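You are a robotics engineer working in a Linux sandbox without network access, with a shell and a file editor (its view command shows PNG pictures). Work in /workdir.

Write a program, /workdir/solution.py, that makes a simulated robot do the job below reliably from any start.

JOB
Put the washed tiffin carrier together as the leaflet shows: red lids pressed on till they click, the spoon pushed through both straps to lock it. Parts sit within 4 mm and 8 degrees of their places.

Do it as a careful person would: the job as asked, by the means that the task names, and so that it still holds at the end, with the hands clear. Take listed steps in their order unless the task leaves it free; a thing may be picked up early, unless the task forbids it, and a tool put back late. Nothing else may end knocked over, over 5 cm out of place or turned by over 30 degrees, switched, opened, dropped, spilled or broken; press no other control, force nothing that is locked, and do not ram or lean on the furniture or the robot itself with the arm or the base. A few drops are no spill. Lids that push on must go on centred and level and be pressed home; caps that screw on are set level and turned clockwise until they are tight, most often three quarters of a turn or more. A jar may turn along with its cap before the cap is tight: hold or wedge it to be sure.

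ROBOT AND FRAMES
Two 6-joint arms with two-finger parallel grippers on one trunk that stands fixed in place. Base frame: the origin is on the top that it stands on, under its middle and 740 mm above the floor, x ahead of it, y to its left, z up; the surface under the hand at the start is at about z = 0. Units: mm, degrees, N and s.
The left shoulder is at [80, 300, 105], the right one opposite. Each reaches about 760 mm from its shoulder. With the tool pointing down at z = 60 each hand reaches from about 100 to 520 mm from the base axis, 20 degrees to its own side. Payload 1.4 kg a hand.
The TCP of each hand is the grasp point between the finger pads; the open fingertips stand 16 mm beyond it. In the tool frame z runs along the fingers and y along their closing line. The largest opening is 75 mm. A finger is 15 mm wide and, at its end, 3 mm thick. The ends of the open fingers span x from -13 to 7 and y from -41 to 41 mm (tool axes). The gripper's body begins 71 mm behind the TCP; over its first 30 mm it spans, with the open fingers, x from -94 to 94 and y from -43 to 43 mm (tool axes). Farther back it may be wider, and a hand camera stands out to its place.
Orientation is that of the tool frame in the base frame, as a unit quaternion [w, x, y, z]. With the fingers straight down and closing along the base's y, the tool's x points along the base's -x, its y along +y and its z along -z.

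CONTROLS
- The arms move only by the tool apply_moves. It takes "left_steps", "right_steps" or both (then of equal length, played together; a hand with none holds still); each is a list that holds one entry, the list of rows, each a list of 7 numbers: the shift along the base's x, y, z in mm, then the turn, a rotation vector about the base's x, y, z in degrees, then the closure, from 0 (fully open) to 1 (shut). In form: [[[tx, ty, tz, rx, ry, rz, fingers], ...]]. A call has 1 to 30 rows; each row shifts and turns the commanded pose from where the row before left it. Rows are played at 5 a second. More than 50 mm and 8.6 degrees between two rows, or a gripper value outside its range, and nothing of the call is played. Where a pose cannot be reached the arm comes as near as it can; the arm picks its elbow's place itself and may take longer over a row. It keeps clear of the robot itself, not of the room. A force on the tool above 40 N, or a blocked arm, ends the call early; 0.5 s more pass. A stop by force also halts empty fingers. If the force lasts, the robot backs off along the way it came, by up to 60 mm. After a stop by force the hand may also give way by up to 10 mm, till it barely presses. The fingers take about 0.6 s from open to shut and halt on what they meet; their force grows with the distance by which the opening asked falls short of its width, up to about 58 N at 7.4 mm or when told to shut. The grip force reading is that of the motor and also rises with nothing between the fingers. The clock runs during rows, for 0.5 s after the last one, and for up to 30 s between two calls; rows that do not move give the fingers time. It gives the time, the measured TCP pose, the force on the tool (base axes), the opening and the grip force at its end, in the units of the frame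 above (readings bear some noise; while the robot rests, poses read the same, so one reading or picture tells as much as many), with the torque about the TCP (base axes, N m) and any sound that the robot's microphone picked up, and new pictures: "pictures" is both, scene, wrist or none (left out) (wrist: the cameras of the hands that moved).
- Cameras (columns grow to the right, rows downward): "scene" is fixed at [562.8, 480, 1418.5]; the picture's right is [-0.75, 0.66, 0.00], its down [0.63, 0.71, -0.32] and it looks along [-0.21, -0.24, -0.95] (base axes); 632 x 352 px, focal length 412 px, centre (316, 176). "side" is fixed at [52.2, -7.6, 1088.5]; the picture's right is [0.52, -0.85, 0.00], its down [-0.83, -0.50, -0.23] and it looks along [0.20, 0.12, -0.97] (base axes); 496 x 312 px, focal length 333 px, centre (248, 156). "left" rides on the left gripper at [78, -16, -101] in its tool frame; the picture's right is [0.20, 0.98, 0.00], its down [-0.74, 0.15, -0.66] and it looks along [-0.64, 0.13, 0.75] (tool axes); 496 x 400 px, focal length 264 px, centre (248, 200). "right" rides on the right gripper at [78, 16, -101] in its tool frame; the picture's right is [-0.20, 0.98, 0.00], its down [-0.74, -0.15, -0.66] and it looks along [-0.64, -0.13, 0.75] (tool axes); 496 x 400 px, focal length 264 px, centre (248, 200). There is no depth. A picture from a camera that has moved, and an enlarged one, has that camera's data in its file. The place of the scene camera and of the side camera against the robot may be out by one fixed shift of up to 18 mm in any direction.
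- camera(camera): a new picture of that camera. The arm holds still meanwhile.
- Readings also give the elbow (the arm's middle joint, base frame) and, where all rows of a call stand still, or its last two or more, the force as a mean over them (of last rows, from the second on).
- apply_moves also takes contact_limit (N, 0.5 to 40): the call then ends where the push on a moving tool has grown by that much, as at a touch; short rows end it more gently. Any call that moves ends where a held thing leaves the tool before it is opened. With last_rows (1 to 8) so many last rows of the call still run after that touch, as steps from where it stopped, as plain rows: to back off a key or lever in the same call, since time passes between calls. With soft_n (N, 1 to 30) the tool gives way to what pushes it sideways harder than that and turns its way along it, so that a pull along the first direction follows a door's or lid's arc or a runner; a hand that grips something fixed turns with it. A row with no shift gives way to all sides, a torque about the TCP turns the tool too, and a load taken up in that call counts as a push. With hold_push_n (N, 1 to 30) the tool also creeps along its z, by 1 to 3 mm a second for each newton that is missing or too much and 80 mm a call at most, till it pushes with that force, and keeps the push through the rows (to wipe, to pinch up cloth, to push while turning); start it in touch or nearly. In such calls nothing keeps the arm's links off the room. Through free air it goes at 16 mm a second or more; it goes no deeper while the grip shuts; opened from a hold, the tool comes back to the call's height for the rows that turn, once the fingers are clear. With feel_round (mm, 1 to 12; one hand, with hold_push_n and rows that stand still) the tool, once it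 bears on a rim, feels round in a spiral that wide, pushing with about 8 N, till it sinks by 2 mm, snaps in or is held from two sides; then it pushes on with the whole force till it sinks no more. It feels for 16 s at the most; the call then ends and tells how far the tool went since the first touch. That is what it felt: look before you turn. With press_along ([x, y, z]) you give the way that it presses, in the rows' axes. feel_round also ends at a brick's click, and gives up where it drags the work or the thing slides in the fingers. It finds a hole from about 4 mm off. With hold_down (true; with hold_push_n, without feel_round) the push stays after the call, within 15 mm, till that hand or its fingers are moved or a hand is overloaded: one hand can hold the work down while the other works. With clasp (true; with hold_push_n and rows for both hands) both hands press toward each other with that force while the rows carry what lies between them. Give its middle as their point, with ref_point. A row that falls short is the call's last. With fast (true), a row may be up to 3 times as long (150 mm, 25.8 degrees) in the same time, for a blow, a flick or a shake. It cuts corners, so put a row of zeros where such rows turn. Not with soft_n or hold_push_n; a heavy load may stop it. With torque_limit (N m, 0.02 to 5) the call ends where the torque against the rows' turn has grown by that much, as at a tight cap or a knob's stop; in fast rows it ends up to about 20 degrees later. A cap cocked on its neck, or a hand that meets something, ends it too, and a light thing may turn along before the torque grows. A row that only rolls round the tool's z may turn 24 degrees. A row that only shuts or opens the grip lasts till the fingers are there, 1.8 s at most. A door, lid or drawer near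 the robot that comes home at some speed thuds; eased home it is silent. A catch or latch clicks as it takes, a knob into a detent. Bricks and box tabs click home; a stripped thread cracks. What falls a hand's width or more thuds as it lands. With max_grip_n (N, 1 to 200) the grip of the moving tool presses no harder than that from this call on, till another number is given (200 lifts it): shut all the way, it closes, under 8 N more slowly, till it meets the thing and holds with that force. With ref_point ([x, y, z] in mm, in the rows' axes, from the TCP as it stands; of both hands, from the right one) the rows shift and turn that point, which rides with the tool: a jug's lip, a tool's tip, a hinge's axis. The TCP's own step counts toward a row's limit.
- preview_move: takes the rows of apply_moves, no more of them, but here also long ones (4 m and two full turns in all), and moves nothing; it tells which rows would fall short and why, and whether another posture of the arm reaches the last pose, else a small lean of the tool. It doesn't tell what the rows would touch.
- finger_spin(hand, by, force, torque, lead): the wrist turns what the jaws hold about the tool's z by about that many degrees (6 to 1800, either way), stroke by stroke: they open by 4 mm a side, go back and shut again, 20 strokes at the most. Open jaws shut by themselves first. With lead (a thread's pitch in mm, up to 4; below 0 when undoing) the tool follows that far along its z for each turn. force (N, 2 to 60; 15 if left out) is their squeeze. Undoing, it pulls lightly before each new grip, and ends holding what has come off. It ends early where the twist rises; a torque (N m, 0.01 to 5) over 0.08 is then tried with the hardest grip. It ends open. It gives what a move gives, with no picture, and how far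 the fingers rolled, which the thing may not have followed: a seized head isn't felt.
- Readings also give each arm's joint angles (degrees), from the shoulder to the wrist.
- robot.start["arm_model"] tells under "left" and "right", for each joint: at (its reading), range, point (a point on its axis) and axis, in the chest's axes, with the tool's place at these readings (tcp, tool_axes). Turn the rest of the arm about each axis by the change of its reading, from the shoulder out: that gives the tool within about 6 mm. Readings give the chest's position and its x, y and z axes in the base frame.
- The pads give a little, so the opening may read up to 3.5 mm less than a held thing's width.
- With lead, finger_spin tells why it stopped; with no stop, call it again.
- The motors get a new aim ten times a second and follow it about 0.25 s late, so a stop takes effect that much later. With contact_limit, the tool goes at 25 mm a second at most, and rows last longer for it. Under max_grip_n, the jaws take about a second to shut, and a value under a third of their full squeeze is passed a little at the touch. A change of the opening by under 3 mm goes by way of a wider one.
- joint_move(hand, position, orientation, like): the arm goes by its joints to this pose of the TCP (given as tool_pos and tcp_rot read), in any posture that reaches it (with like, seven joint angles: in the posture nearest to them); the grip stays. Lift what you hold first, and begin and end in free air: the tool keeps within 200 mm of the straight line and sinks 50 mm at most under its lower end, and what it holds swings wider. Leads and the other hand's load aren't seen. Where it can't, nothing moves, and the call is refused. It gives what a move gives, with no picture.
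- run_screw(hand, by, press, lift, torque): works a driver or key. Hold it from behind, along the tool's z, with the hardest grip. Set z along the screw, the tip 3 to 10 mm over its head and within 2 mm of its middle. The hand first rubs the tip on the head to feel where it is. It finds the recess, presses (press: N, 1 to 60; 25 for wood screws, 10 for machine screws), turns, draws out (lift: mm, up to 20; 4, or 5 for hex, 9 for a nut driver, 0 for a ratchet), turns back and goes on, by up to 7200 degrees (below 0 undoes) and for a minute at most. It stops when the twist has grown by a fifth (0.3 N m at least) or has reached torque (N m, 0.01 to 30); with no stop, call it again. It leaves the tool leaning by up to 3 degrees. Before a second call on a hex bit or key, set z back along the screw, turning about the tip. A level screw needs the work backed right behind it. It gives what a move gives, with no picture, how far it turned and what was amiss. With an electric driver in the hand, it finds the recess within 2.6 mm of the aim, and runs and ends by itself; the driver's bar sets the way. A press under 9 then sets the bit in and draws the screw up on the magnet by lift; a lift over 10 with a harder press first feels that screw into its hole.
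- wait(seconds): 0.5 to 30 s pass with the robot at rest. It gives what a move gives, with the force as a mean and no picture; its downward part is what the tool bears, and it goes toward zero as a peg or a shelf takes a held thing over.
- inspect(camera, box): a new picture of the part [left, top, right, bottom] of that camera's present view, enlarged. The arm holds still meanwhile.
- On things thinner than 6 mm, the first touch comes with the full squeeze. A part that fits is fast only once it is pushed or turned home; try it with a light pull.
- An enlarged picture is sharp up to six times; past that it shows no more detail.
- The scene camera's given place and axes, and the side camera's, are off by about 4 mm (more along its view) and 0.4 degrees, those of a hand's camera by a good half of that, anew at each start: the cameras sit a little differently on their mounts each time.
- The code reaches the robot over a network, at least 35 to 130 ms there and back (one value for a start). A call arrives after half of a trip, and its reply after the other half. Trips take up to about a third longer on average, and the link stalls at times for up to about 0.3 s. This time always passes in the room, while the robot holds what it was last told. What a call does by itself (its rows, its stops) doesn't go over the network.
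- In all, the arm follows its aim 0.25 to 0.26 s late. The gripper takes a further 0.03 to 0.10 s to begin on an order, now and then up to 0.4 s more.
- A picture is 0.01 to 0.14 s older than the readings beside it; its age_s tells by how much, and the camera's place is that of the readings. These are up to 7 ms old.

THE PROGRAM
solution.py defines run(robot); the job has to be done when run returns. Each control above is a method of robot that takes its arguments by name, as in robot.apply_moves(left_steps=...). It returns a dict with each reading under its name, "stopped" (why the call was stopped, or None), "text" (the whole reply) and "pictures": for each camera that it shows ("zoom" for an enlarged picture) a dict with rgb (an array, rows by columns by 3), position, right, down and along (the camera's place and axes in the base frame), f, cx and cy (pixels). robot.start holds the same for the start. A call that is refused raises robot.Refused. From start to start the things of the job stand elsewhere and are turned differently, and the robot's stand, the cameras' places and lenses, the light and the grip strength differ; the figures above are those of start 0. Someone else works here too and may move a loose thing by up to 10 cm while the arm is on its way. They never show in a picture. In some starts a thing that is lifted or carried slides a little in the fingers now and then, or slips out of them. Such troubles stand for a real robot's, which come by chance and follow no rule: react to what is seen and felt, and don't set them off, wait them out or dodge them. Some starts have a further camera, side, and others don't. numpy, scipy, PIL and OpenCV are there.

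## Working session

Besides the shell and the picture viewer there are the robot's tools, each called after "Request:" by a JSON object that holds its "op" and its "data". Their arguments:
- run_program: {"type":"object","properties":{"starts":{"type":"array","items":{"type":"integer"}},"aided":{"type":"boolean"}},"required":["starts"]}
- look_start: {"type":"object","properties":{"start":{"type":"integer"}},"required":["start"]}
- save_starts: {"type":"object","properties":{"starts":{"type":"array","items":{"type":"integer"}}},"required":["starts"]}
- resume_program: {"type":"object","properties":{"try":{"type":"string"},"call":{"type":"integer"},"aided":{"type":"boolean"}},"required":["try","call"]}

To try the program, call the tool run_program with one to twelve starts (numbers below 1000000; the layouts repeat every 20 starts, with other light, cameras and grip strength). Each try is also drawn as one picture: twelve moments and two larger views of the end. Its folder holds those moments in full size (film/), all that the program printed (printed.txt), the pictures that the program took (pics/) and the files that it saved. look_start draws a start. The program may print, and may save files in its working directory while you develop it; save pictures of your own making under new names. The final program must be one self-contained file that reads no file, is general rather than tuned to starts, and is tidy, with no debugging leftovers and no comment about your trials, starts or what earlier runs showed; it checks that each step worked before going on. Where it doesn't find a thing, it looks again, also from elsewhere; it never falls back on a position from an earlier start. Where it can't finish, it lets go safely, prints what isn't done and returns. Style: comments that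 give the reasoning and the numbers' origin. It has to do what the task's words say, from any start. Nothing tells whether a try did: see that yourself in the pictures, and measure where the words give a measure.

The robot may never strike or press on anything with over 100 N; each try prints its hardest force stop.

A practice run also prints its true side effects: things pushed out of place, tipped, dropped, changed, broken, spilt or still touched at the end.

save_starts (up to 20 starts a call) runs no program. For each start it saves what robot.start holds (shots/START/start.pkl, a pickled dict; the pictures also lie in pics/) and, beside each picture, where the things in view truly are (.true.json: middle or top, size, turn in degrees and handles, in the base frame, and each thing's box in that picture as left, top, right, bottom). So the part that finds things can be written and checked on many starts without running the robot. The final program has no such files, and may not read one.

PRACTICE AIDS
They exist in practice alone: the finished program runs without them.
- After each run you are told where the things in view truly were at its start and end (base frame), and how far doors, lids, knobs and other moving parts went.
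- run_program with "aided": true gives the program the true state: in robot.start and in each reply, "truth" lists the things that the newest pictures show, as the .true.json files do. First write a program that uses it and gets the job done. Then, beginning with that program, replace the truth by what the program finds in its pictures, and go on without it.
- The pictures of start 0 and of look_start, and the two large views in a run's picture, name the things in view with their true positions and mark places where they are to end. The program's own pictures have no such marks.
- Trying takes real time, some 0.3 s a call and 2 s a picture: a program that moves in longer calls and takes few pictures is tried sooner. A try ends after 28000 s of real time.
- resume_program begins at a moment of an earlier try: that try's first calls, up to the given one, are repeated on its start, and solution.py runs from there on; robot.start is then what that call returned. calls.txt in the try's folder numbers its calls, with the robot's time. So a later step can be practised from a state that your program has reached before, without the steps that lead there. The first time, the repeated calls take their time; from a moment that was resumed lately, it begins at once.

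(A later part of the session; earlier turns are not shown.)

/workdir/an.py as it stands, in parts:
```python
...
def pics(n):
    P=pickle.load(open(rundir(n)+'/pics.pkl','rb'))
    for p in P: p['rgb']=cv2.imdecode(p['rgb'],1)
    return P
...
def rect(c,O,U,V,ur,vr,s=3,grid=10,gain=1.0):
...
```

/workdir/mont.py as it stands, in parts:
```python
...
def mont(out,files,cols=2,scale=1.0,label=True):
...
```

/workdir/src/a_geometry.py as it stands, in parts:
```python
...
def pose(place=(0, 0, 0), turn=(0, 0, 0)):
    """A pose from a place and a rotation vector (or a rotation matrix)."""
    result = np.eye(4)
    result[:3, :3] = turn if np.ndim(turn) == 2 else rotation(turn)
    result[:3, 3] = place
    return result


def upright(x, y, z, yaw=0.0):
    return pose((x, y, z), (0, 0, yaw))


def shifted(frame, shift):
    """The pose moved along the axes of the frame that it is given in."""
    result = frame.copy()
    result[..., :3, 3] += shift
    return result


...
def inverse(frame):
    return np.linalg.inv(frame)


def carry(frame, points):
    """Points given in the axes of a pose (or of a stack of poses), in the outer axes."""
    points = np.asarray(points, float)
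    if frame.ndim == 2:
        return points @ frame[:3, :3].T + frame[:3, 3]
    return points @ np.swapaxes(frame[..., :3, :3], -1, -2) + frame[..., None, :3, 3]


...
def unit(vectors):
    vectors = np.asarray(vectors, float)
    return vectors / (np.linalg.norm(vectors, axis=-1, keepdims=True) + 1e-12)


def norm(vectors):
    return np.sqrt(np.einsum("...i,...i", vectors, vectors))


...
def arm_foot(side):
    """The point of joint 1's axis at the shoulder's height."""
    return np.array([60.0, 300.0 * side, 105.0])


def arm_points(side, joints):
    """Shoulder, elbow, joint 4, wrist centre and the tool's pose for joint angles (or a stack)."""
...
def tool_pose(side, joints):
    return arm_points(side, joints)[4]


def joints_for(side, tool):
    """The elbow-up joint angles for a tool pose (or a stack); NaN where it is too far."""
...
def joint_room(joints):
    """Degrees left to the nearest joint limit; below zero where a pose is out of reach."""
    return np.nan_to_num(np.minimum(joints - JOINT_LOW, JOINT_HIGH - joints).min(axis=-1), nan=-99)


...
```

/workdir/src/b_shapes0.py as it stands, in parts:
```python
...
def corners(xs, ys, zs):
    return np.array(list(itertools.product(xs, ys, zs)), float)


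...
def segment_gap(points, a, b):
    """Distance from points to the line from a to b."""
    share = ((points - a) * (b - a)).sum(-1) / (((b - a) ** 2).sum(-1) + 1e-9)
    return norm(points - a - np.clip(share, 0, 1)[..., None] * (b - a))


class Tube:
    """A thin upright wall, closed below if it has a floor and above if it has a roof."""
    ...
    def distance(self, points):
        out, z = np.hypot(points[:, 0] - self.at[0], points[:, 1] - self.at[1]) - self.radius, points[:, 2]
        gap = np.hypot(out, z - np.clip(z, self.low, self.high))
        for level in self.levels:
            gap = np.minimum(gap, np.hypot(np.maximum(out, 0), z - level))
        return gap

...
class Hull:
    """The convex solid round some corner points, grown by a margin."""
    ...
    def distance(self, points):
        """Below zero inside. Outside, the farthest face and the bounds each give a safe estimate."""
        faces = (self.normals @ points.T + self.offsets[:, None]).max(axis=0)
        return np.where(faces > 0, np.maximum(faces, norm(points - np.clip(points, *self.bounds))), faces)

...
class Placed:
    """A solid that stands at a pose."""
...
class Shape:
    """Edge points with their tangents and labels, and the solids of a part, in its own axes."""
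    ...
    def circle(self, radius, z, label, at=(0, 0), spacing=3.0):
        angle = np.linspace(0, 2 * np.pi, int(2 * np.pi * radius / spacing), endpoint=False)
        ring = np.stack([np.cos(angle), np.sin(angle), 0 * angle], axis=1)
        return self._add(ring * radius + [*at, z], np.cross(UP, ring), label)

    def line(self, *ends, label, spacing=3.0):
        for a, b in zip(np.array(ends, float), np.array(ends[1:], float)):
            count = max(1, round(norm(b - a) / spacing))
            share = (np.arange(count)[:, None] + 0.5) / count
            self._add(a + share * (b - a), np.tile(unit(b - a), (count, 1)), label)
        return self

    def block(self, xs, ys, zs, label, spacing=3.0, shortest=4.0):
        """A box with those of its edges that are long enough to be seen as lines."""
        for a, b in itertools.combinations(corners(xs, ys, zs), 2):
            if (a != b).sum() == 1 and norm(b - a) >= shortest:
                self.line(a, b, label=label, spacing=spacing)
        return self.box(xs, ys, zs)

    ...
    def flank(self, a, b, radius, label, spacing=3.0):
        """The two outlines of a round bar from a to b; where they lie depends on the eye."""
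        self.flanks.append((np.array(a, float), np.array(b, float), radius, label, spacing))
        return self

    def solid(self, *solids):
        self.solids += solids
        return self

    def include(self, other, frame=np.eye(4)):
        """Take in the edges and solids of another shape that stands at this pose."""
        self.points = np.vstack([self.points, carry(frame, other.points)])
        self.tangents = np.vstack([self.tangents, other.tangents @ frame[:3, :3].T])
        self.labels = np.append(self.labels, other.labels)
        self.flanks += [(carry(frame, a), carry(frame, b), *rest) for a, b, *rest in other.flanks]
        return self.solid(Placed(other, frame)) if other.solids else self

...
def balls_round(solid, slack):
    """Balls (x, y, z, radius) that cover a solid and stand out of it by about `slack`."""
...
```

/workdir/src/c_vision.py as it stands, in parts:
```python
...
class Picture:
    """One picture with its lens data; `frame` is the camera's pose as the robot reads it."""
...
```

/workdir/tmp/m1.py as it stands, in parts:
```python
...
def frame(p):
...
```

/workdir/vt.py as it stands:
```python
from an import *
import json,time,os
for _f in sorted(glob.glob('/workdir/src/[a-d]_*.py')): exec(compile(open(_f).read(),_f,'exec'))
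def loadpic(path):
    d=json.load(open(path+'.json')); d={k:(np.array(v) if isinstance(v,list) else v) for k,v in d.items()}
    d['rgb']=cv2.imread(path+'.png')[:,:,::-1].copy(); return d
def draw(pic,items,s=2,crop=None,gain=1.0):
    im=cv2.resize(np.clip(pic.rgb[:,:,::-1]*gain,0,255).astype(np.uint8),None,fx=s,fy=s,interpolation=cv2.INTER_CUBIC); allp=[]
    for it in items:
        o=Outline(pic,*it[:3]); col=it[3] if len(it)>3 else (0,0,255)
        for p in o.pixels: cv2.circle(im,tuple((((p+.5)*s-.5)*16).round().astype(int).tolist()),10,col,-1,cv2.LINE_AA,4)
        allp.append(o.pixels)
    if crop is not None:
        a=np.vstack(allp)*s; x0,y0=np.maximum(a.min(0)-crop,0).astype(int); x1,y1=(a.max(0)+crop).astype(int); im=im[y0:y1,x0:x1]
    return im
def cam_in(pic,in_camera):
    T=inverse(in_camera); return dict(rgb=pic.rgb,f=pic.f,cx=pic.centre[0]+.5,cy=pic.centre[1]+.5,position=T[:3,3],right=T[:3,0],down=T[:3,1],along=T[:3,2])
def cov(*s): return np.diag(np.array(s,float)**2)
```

View /workdir/tmp/a.png

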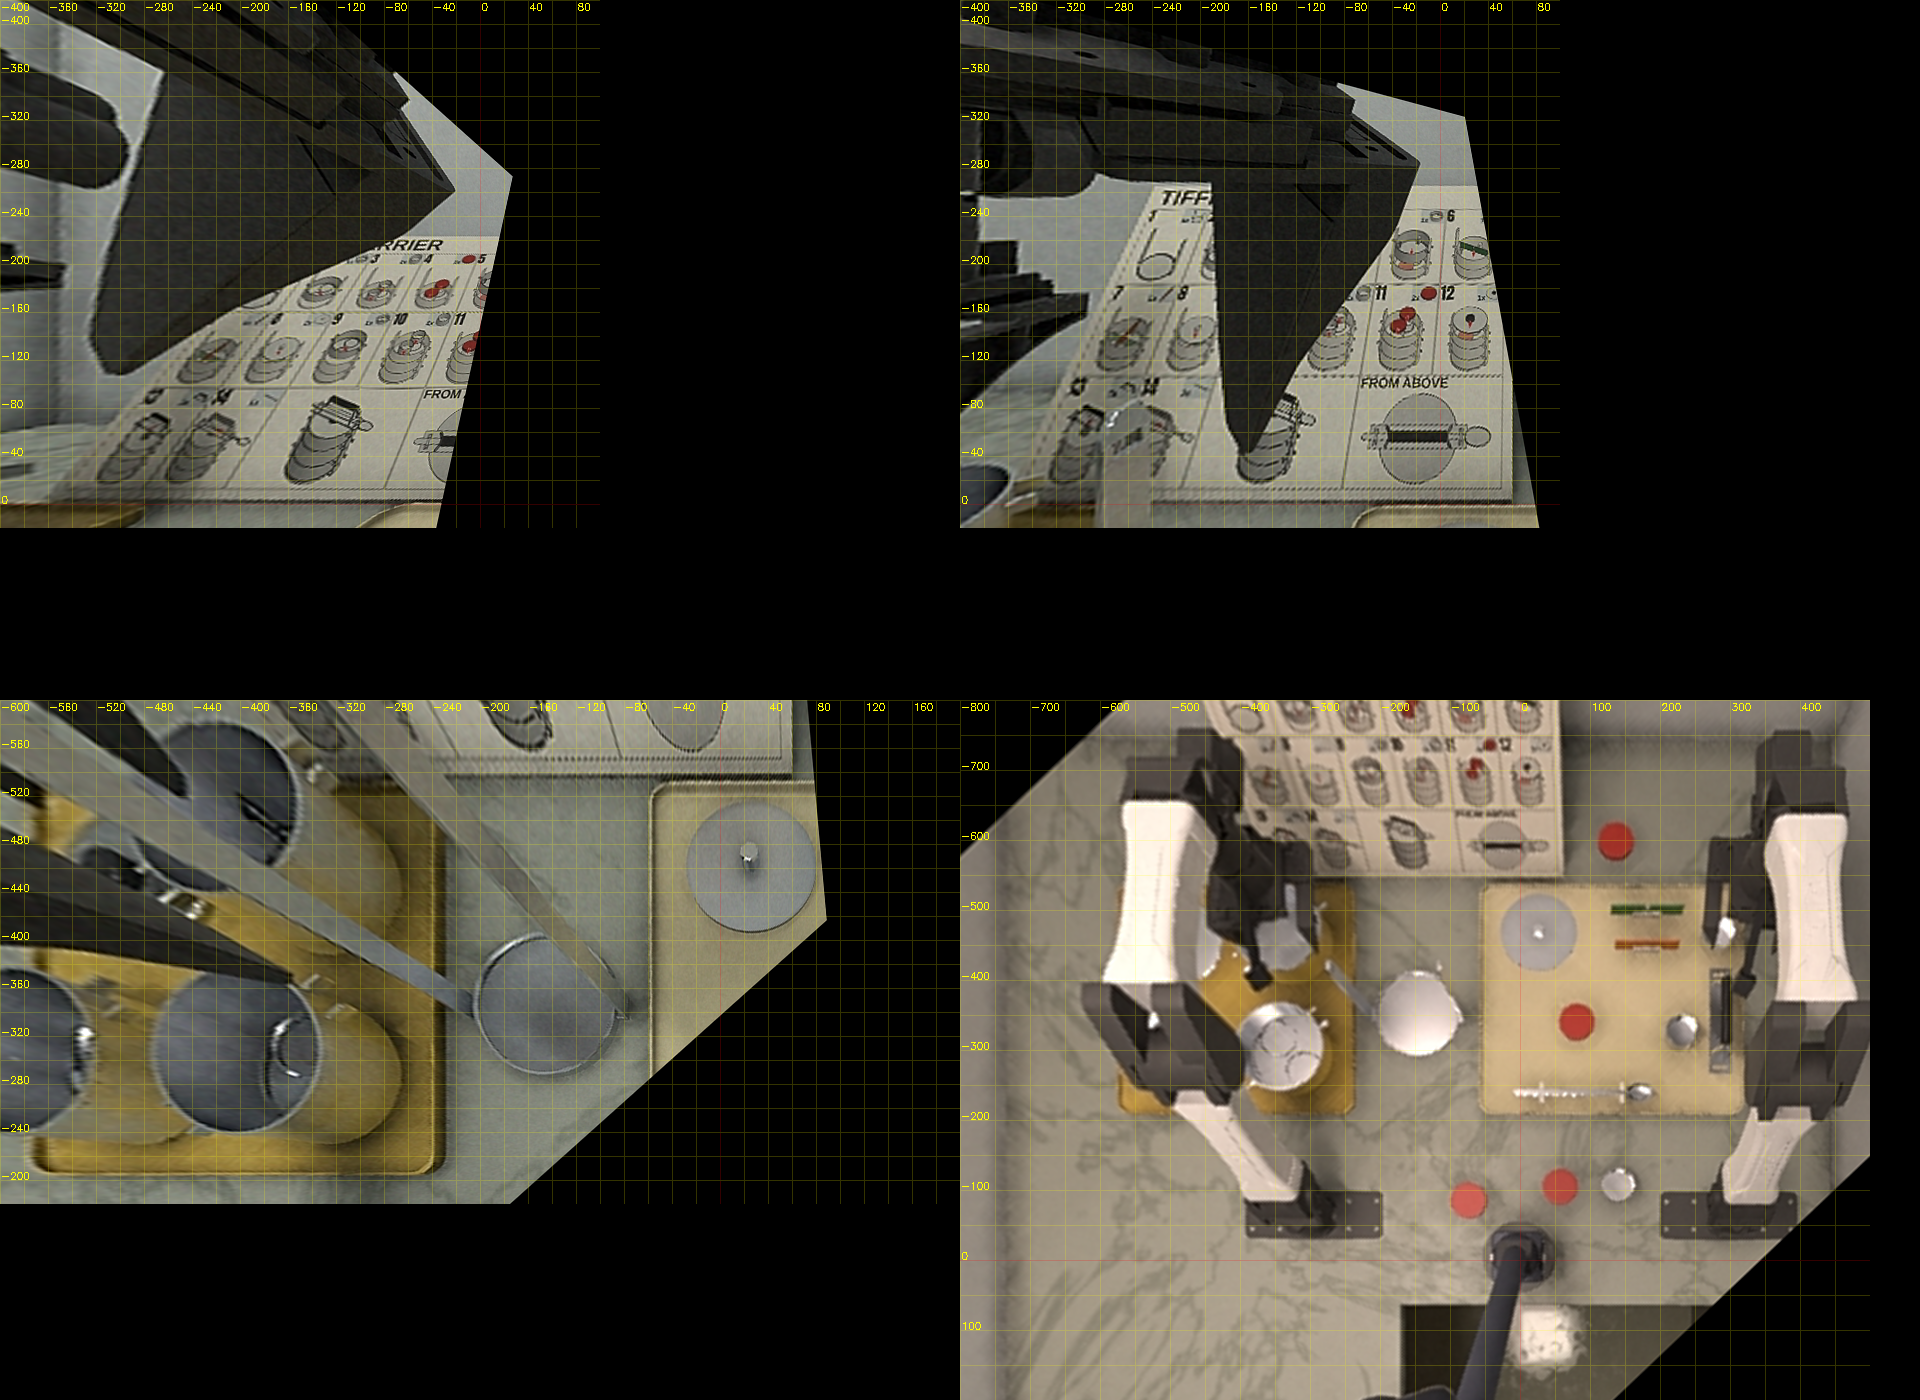

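```bash
cd /workdir && cat > src/b_shapes1.py <<'E'

# ======================================================================================
# The parts, the room and the hand. All measures are in mm and were taken from close-up
# pictures. A part's origin is the middle of its foot, and its x runs along the strap line.
# ======================================================================================

BOTH = (-1, 1)
STRAP_IN, STRAP_OUT, STRAP_TOP = 65.3, 68.0, 184.0
WINDOW_LOW, WINDOW_HIGH = 167.0, 173.0
TIN_RADIUS, TIN_INSIDE = 60.0, 57.4
TIN_FOOT, TIN_FLOOR = 5.0, 2.5  # the narrow foot that nests in the tier below; the floor's level
WELL_TIN, DEEP_TIN = 48.0, 57.0  # heights
WELL = 29.5  # the two wells lie this far to either side of the strap line
POT_HEIGHT, POT_LID_HEIGHT, POT_LID_SKIRT = 30.0, 10.5, 7.0
DIVIDER_HEIGHT = 28.0
TRAY_FLOOR, TRAY_RIM, SPOON_REST = 4.0, 10.0, 10.0


def frame_shape():
    shape = Shape(Tube(59.9, 0, 7.5), Tube(58.6, 3.8, 7.5, floor=True))
    shape.circle(60.3, 7.7, "ring").circle(58.3, 7.7, "ring").circle(60.3, 0, "ring")
    for end in BOTH:
        xs = (end * STRAP_IN, end * STRAP_OUT)
        for x in xs:
            shape.line((x, -10, 4), (x, -10, 176), (x, -5, STRAP_TOP), (x, 5, STRAP_TOP), (x, 10, 176), (x, 10, 4),
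                       label="strap")
            shape.line(*[(x, y, z) for y, z in ((-6, WINDOW_LOW), (6, WINDOW_LOW), (6, WINDOW_HIGH),
                                                (-6, WINDOW_HIGH), (-6, WINDOW_LOW))], label="window", spacing=1.5)
        shape.box(xs, (-10, 10), (0, WINDOW_LOW)).box(xs, (-10, -6), (166, 174)).box(xs, (6, 10), (166, 174))
        tip = np.vstack([corners(xs, (-10, 10), (WINDOW_HIGH, 176)), corners(xs, (-5, 5), [STRAP_TOP])])
        shape.solid(Hull(tip, -0.15))
    return shape


def tin_shape(height):
    """A tin with a pair of prongs on either side, which ride down the straps."""
    shape = Shape(Tube(TIN_RADIUS - 0.4, TIN_FOOT + 0.2, height - 0.15, floor=False),
                  Tube(TIN_INSIDE + 0.3, TIN_FLOOR - 0.5, height - 0.15, floor=True))
    shape.circle(TIN_RADIUS, height, "rim").circle(TIN_INSIDE, height, "rim")
    shape.circle(55.2, TIN_FLOOR, "floor", spacing=6).circle(TIN_RADIUS, TIN_FOOT, "wall", spacing=6)
    shape.flank((0, 0, TIN_FOOT + 1), (0, 0, height - 1), TIN_RADIUS, "wall")
    for end, side in itertools.product(BOTH, BOTH):
        shape.block((end * 58.7, end * 73), (side * 12.3, side * 14.7), (height - 14, height - 6), "prong", 2)
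    return shape


def well_tin_shape():
    shape = tin_shape(WELL_TIN)
    for side in BOTH:
        shape.circle(24.7, 5.5, "inner", (0, side * WELL), 4).circle(26.5, 5.5, "inner", (0, side * WELL), 4)
    return shape


def deep_tin_shape():
    shape = tin_shape(DEEP_TIN)
    for yaw, mouth in ((0, 45), (90, 39.5), (180, 45), (270, 39.5)):
        groove = Shape()
        for side in BOTH:
            groove.block((mouth, 57), (side * 2.2, side * 4.2), (TIN_FLOOR, 30), "inner")
        shape.include(groove, upright(0, 0, 0, yaw))
    return shape


def pot_shape():
    shape = Shape(Tube(22.1, 1.7, POT_HEIGHT - 0.2, floor=True))
    shape.circle(22.5, POT_HEIGHT, "rim", spacing=2).circle(21.3, POT_HEIGHT, "rim", spacing=2)
    return shape.circle(22.5, 1.5, "wall").flank((0, 0, 2), (0, 0, POT_HEIGHT - 1), 22.5, "wall", 2)


def pot_lid_shape():
    shape = Shape(Tube(25.6, 0.1, POT_LID_HEIGHT - 0.2, roof=True))
    shape.circle(26, POT_LID_HEIGHT, "rim", spacing=2).circle(26, 0, "rim", spacing=2)
    return shape.flank((0, 0, 1), (0, 0, POT_LID_HEIGHT - 1), 26, "wall", 2)


def lid_shape(radius, low, high, knob, knob_low, knob_high, top):
    """A disc with a knob, whose upright side runs from knob_low to knob_high."""
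    shape = Shape(Tube(radius - 0.3, low + 0.1, high - 0.2, roof=True), Tube(knob - 0.3, high, knob_high - 0.1, roof=True),
                  Tube(knob - 1.6, high, top - 0.1, roof=True))
    shape.circle(radius, high, "rim").circle(radius, low, "rim")
    shape.circle(knob, knob_low, "knob", spacing=1.5).circle(knob, knob_high, "knob", spacing=1.5)
    return shape.flank((0, 0, knob_low), (0, 0, knob_high), knob, "knob", 1.5)


def divider_shape(length, notch_up):
    half, top = length / 2, DIVIDER_HEIGHT
    open_edge, shut_edge = (top, 0) if notch_up else (0, top)
    outline = [(-half, shut_edge), (half, shut_edge), (half, open_edge), (2.1, open_edge), (2.1, top / 2),
               (-2.1, top / 2), (-2.1, open_edge), (-half, open_edge), (-half, shut_edge)]
    shape = Shape().box((-half, half), (-1.5, 1.5), (shut_edge, top / 2))
    for side in BOTH:
        shape.line(*[(x, side * 1.5, z) for x, z in outline], label="rim", spacing=2)
        shape.box((side * 2.1, side * half), (-1.5, 1.5), (0, top))
    return shape


def handle_shape():
    shape = Shape(Placed(Tube(7.7, -49, 49, floor=True, roof=True), pose((0, 0, 48), (0, 90, 0))))
    shape.flank((-49, 0, 48), (49, 0, 48), 8, "bar").block((-75.5, 75.5), (-16, 16), (0, 4), "plate", shortest=5)
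    for end in BOTH:
        slot = [(63.7, -11.3), (70, -11.3), (70, 11.3), (63.7, 11.3), (63.7, -11.3)]
        shape.line(*[(end * x, y, 4) for x, y in slot], label="slot", spacing=2)
        shape.include(Shape().circle(8, 0, "bar", spacing=2), pose((end * 49, 0, 48), (0, 90, 0)))
        for side in BOTH:
            leg = [(end * 50, side * 13, 4), (end * 50, side * 13, 19), (end * 44, side * 2, 44)]
            for a, b in zip(leg, leg[1:]):
                shape.flank(a, b, 2, "leg", 5).solid(Rod(a, b, 1.6))
    return shape


SPOON_TIP, SPOON_BOWL = -100.5, 80.5


def spoon_shape():
    """The spoon's x runs from its tip to its bowl, and z = 0 is the underside of its shaft."""
    shape, edge = Shape(), [(SPOON_TIP, 0), (SPOON_TIP, 2), (-96.5, 4.5), (15, 4.5), (61, 3)]
    for side, z in itertools.product(BOTH, (0, 3)):
        shape.line(*[(x, side * y, z) for x, y in edge], label="shaft", spacing=3)
    shape.solid(Hull([(x, side * y, z) for x, y in edge for side in BOTH for z in (0, 3)], -0.15))
    angle = np.linspace(0, 2 * np.pi, 37)
    ring = np.stack([SPOON_BOWL + 20 * np.cos(angle), 13.5 * np.sin(angle), 0 * angle], axis=1)
    return shape.line(*ring, label="bowl").solid(Hull(np.vstack([ring[::3], ring[::3] * (1, 0.5, 1) + 3 * UP,
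                                                                 ring[::3] * (1, 0.5, 1) - 3 * UP]), -0.5))


def finger_shape(side):
    """One finger, with y = 0 at its pad: a flat fin that is straight on the camera's side."""
    sections = [(16, -5, 3), (-14, -34, 8), (-37, -62, 17.5), (-44, -94, 20.5), (-56, -94, 25.5), (-72, -94, 25.5)]
    rings = [corners((7, far), (0, side * thickness), [z]) for z, far, thickness in sections]
    return Shape(*[Hull(np.vstack(rings[a:b])) for a, b in ((0, 2), (1, 3), (2, 6))])


def palm_shape(side):
    """The rail, the motors and the camera on its stalk."""
    camera = (84, -16 * side, -110)
    shape = Shape().box((-94, 12), (-43, 43), (-86, -66)).box((-94, -73), (-30, 30), (-100, -82))
    return shape.solid(Rod((-44, 0, -110), (-44, 0, -166), 35), Rod((-20, 0, -114), camera, 6), Rod(camera, camera, 17))
E
cat > tmp/r2.py <<'E'
import sys; sys.path.insert(0,'/workdir')
from meas import *
P=[Picture(p) for p in pics(6)]
fv=pickle.load(open('tmp/fv.pkl','rb'))
W=upright(350,150,0,-90)
ims=[]
c=cam_in(P[9],fv[2]@inverse(W)); ims.append(rect(c,(0,60,0),(1,0,0),(0,0,-1),(330,420),(-30,20),6,5))
c=cam_in(P[0],fv[0]@inverse(W)); ims.append(rect(c,(0,60,0),(1,0,0),(0,0,-1),(330,420),(-30,20),6,5))
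c=cam_in(P[5],fv[1]@inverse(W)); ims.append(rect(c,(0,60,0),(1,0,0),(0,0,-1),(330,420),(-30,20),6,5))
c=cam_in(P[9],fv[2]@inverse(W)); ims.append(rect(c,(0,240,0),(1,0,0),(0,0,-1),(210,300),(-30,20),6,5))
c=cam_in(P[0],fv[0]@inverse(W)); ims.append(rect(c,(0,240,0),(1,0,0),(0,0,-1),(210,300),(-30,20),6,5))
c=cam_in(P[5],fv[1]@inverse(W)); ims.append(rect(c,(0,240,0),(1,0,0),(0,0,-1),(260,350),(-30,20),6,5))
ims+= [P[i].rgb[:,:,::-1] for i in (13,14,15)]
mont('tmp/a.png',ims,3,1)
E
python3 tmp/r2.py
```

```text
(no output)
```

View /workdir/tmp/a.png

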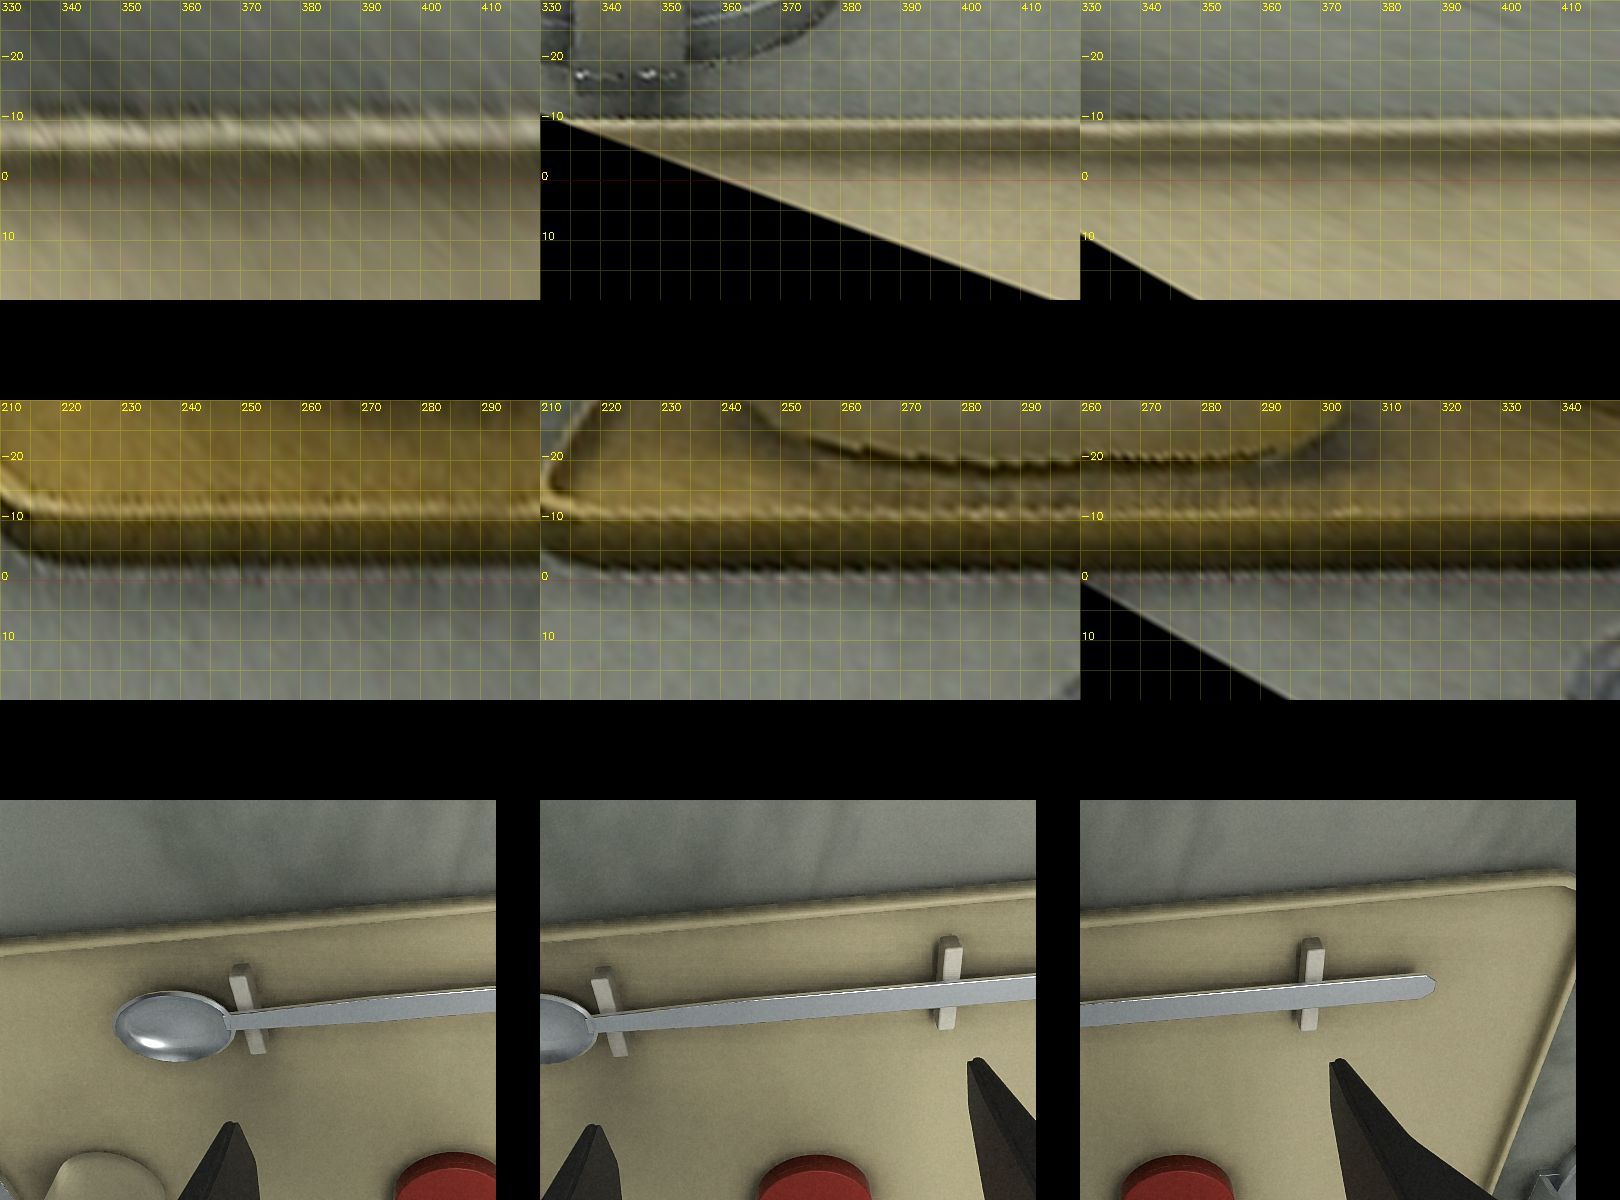

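```bash
cd /workdir && cat >> src/b_shapes1.py <<'E'


# The work corner, from the middle of the leaflet's foot: the trays' outer edges (x and y), the
# leaflet (A3, leaning back by 25 degrees) and the three walls.
TRAYS = (((-345, -15), (-480, -90)), ((-350, -10), (90, 430)))
LEAFLET = np.array([(0, -210, 0), (0, 210, 0), (125, 210, 268), (125, -210, 268)], float)
WALL_AHEAD, WALL_ASIDE = 200.0, 600.0


def room_shape():
    far = 2000
    shape = Shape(Hull(np.vstack([LEAFLET, LEAFLET * (1, 1, 0) + (10, 0, 0)])))
    shape.line(*LEAFLET, LEAFLET[0], label="leaflet", spacing=12)
    shape.box((-far, far), (-far, far), (-100, 0)).box((WALL_AHEAD, far), (-far, far), (0, far))
    for side in BOTH:
        shape.box((-far, far), (side * WALL_ASIDE, side * far), (0, far))
    for (x0, x1), (y0, y1) in TRAYS:
        shape.box((x0, x1), (y0, y1), (0, TRAY_FLOOR))
        for x, y in ((x0, y0), (x1, y1)):
            shape.line((x, y0 + 20, TRAY_RIM), (x, y1 - 20, TRAY_RIM), label="tray", spacing=12)
            shape.line((x0 + 20, y, TRAY_RIM), (x1 - 20, y, TRAY_RIM), label="tray", spacing=12)
        for xs, ys in (((x0, x0 + 4), (y0, y1)), ((x1 - 4, x1), (y0, y1)), ((x0, x1), (y0, y0 + 4)),
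                       ((x0, x1), (y1 - 4, y1))):
            shape.box(xs, ys, (0, TRAY_RIM))
    return shape


def stand_solids():
    """The robot's camera pole and the arms' feet, in the base frame."""
    solids = [Tube(52, 0, 40, roof=True), Rod((0, 0, 0), (0, 0, 1100), 30)]
    for side in BOTH:
        solids += [Hull(corners((24, 96), (side * 200, side * 400), (0, 20))),
                   Tube(45, 0, 60, roof=True, at=(60, side * 300))]
    return solids
E
cat > src/d_planning.py <<'E'

# ======================================================================================
# Keeping clear: the arm as balls, the room as solids, and ways between them
# ======================================================================================

FINGERS = {side: finger_shape(side) for side in BOTH}
PALMS = {side: palm_shape(side) for side in BOTH}
# The fingertips go into tight places and are covered finely, the rest more loosely.
FINGER_BALLS = np.vstack([balls_round(solid, slack) for solid, slack in zip(FINGERS[1].solids, (1.3, 2.6, 6.0))])
PALM_BALLS = {side: np.vstack([balls_round(solid, 6.0) for solid in PALMS[side].solids]) for side in BOTH}
MM_PER_DEGREE = np.array([8.0, 8.0, 7.0, 4.5, 3.2, 2.5])  # how far each joint swings the far end of the hand
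CLEAR = 30.0  # clearances are worked out up to this


def link_rods(side, joints):
    """End points and radii of upper arm, elbow, forearm and wrist link; the forearm is set off by 60 mm."""
    shoulder, elbow, knuckle, wrist, _ = arm_points(side, joints)
    axis = unit(np.cross(UP, (wrist - arm_foot(side)) * [1, 1, 0]))
    along, bend = unit(knuckle - elbow), np.radians(ELBOW_STRAIGHT)
    bump = elbow + 60 * (np.sin(bend) * along + np.cos(bend) * np.cross(along, axis))
    return [(shoulder, elbow, 46.0), (elbow, bump, 55.0), (bump, knuckle, 40.0), (knuckle, wrist, 42.0)]


def hand_solids(side, opening):
    return [PALMS[side]] + [Placed(FINGERS[s], pose((0, s * opening / 2, 0))) for s in BOTH]


class Obstacles:
    """Solids in the base frame, sorted out by their bounds before any exact distance is taken."""

    def __init__(self, solids):
        self.solids = list(solids)
        self.low, self.high = np.array([solid.bounds for solid in self.solids]).transpose(1, 0, 2)

    def clearance(self, middles, radii):
        """For each of several sets of balls, the least gap to anything."""
        gaps = np.full(middles.shape[:2], CLEAR)
        reach = radii + CLEAR
        low, high = (middles - reach[:, None]).transpose(2, 0, 1), (middles + reach[:, None]).transpose(2, 0, 1)
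        near = ((low.min(axis=2).T[:, None] < self.high) & (high.max(axis=2).T[:, None] > self.low)).all(axis=2)
        for index in np.flatnonzero(near.any(axis=0)):
            sets = np.flatnonzero(near[:, index])
            close = np.ones((len(sets), len(radii)), bool)
            for axis in range(3):
                close &= (low[axis, sets] < self.high[index, axis]) & (high[axis, sets] > self.low[index, axis])
            which, ball = np.nonzero(close)
            if len(ball):
                gap = self.solids[index].distance(middles[sets[which], ball]) - radii[ball]
                gaps[sets[which], ball] = np.minimum(gaps[sets[which], ball], gap)
        return gaps.min(axis=1)


class Reach:
    """What one arm can do among obstacles, with a given opening and load (balls in the tool's axes).

    Joint angles are meant as the arm reads them; `offsets` and `shift` turn them into the true pose.
    """

    def __init__(self, side, offsets, shift, solids, opening, load=None):
        self.side, self.offsets, self.shift = side, offsets, shift
        self.obstacles = Obstacles(solids)
        fingers = [FINGER_BALLS * (1, s, 1, 1) + (0, s * opening / 2, 0, 0) for s in BOTH]
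        self.balls = np.vstack(fingers + [PALM_BALLS[side]] + ([] if load is None else [load]))
        # The wrist motor is always close to the forearm; what sticks out may swing into the own arm.
        self.outer = norm(self.balls[:, :3] - (-44, 0, -166)) > 110

    def joints(self, tools):
        return joints_for(self.side, shifted(tools, -self.shift)) - self.offsets

    def tools(self, joints):
        return shifted(tool_pose(self.side, joints + self.offsets), self.shift)

    def room(self, joints):
        return np.minimum(joint_room(joints), joint_room(joints + self.offsets))

    def clearance(self, joints):
        """The least gap (mm) between arm, hand or load and anything else, for a stack of postures."""
        return np.concatenate([self._clearance(joints[k:k + 100]) for k in range(0, len(joints), 100)] + [[]])

    def _clearance(self, joints):
        hand = carry(self.tools(joints), self.balls[:, :3])
        gap = self.obstacles.clearance(hand, self.balls[:, 3])
        rods = link_rods(self.side, joints + self.offsets)
        shares = [np.linspace(0.45, 1, 5), np.array([1.0]), np.linspace(0.15, 1, 7), np.array([1.0])]
        links = np.concatenate([a[:, None] + share[:, None] * (b - a)[:, None]
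                                for (a, b, _), share in zip(rods, shares)], axis=1) + self.shift
        radii = np.concatenate([[rod[2]] * len(share) for rod, share in zip(rods, shares)])
        gap = np.minimum(gap, self.obstacles.clearance(links, radii))
        outer, sizes = hand[:, self.outer][:, ::3], self.balls[self.outer, 3][::3]
        for (a, b, radius), spare in ((rods[0], 15), (rods[2], -10)):
            own = segment_gap(outer, a[:, None], b[:, None]) - sizes - radius - spare
            gap = np.minimum(gap, own.min(axis=1))
        # Near joint 1's axis a small step of the wrist would swing the whole arm round.
        return np.minimum(gap, norm((rods[3][1] - arm_foot(self.side))[:, :2]) - 70)

    def ease(self, tools):
        """For rows of tool poses: the least clearance along each row, cut down near the joints' limits."""
        joints = self.joints(tools)
        result = np.minimum(3 * (self.room(joints).min(axis=1) - 1), CLEAR)
        for k in range(tools.shape[1]):
            alive = result > 0
            result[alive] = np.minimum(result[alive], self.clearance(joints[alive, k]))
        return result

    def way(self, start, goal, margin=24.0):
        """Postures that lead from start to goal in straight joint moves, or None.

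        Two trees of free moves grow toward each other. Next to its ends, which may lie in tight
        places, the way needs only as much room as these have.
        """
        ends = np.array([start, goal])
        tight = self.clearance(ends)
        tight = np.minimum(0.8 * tight, tight - 1)

        def free_part(a, b):
            """How much of the move from a to b is free (0 to 1)."""
            shares = np.linspace(0, 1, int(norm((b - a) * MM_PER_DEGREE) / 14) + 2)[1:]
            for first in range(0, len(shares), 24):
                joints = a + shares[first:first + 24, None] * (b - a)
                needed = (tight + 0.1 * norm((joints[:, None] - ends) * MM_PER_DEGREE)).min(axis=1)
                blocked = np.flatnonzero(self.clearance(joints) < np.minimum(needed, margin))
                if len(blocked):
                    return shares[first + blocked[0] - 1] if first + blocked[0] else 0.0
            return 1.0

        def grow(tree, aim):
            branch = min(tree, key=lambda chain: norm((chain[-1] - aim) * MM_PER_DEGREE))
            share = free_part(branch[-1], aim)
            if share > 0:
                tree.append(branch + [branch[-1] + (share if share == 1 else 0.8 * share) * (aim - branch[-1])])
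            return share

        rng = np.random.default_rng(0)
        trees, aim = ([[start]], [[goal]]), goal
        for attempt in range(600):
            first, second = trees[attempt % 2], trees[1 - attempt % 2]
            if grow(first, aim) > 0 and grow(second, first[-1][-1]) == 1:
                chain = trees[0][-1] + trees[1][-1][-2::-1]
                break
            spread = rng.choice([60, 150, 300]) / MM_PER_DEGREE
            aim = second[rng.integers(len(second))][-1] + rng.normal(size=6) * spread
            aim = np.clip(aim, JOINT_LOW + 2 + np.abs(self.offsets), JOINT_HIGH - 2 - np.abs(self.offsets))
        else:
            return None
        for _ in range(12 if len(chain) > 2 else 0):  # cut corners
            (i, j), (u, v) = np.sort(rng.choice(len(chain) - 1, 2, replace=False)), rng.random(2)
            a, b = chain[i] + u * (chain[i + 1] - chain[i]), chain[j] + v * (chain[j + 1] - chain[j])
            if free_part(a, b) == 1:
                chain = chain[:i + 1] + [a, b] + chain[j + 1:]
        short, at = [chain[0]], 0
        while at < len(chain) - 1:
            at = next(k for k in range(len(chain) - 1, at, -1) if k == at + 1 or free_part(chain[at], chain[k]) == 1)
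            short.append(chain[at])
        return short
E
cat > tmp/t1.py <<'E'
import sys,time; sys.path.insert(0,'/workdir')
t=time.time()
from vt import *
print(time.time()-t,len(FINGER_BALLS),len(PALM_BALLS[1]))
for f in (frame_shape,well_tin_shape,deep_tin_shape,pot_shape,pot_lid_shape,handle_shape,spoon_shape):
    t=time.time(); s=f(); b=balls_round(s,6); print(f.__name__,len(s.points),len(b),round(time.time()-t,2))
for st in range(20):
    T={}
    for f in glob.glob(f'shots/{st}/pics/*.true.json'):
        for x in json.load(open(f))['things']: T[x['name'],tuple(x['centre'])]=x
    print(st,[(round(x['centre'][0]),round(x['centre'][1])) for k,x in T.items() if k[0]=='pickle pot'],[(round(x['centre'][0]),round(x['centre'][1])) for k,x in T.items() if k[0]=='pickle pot lid'],len(T))
E
python3 tmp/t1.py
```

```text
0.25173020362854004 222 131
frame_shape 962 222 0.03
well_tin_shape 698 290 0.01
deep_tin_shape 988 364 0.02
pot_shape 183 50 0.0
pot_lid_shape 162 39 0.0
handle_shape 350 138 0.01
spoon_shape 256 34 0.0
0 [(149, -2), (112, -107), (374, -381), (295, -219)] [(368, 15), (309, -64)] 16
1 [(246, 113), (72, 89), (295, -141), (212, -373)] [(368, 15), (161, 118)] 16
2 [(483, 186), (237, 120), (377, -380), (127, -93)] [(108, 79), (340, 2)] 16
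3 [(579, -146), (586, -272), (57, -89), (494, -279)] [(475, 125), (319, 24)] 16
4 [(124, -17), (258, -282), (544, -345), (24, -173)] [(265, -121), (318, -213)] 16
5 [(379, -168), (236, -242), (258, -382), (452, -45)] [(161, 53), (442, 97)] 16
6 [(382, -149), (212, 179), (106, 63), (136, -34)] [(368, 15), (339, -68)] 16
7 [(130, -42), (245, -213), (89, -147), (569, -273)] [(261, -135), (1, -139)] 16
8 [(147, 191), (330, -313), (109, 49), (433, -293)] [(476, 113), (193, 98)] 16
9 [(325, -362), (-15, -117), (252, -233), (240, -442)] [(423, 37), (607, -322)] 16
10 [(366, -134), (204, 133), (62, -159), (295, -219)] [(648, -118), (314, -6)] 16
11 [(249, 142), (472, 118), (377, -125), (304, -267)] [(134, 33), (297, -51)] 16
12 [(83, -89), (158, -221), (243, -288), (376, -190)] [(120, 123), (308, -61)] 16
13 [(318, -228), (456, -279), (102, -139), (294, -368)] [(337, -80), (599, -136)] 16
14 [(475, 155), (337, -274), (575, -196), (258, -271)] [(102, 125), (360, -144)] 16
15 [(253, 88), (466, 138), (306, -159), (138, 85)] [(134, 204), (613, -150)] 16
16 [(12, -161), (615, -311), (246, -329), (347, -302)] [(429, -51), (441, 41)] 16
17 [(307, -127), (100, -29), (197, -380), (-37, -191)] [(-20, -107), (272, -210)] 16
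18 [(92, 95), (45, -101), (117, -33), (367, -394)] [(306, -49), (300, -176)] 16
19 [(130, -162), (267, -139), (344, -381), (251, -428)] [(449, -441), (549, -306)] 16
```

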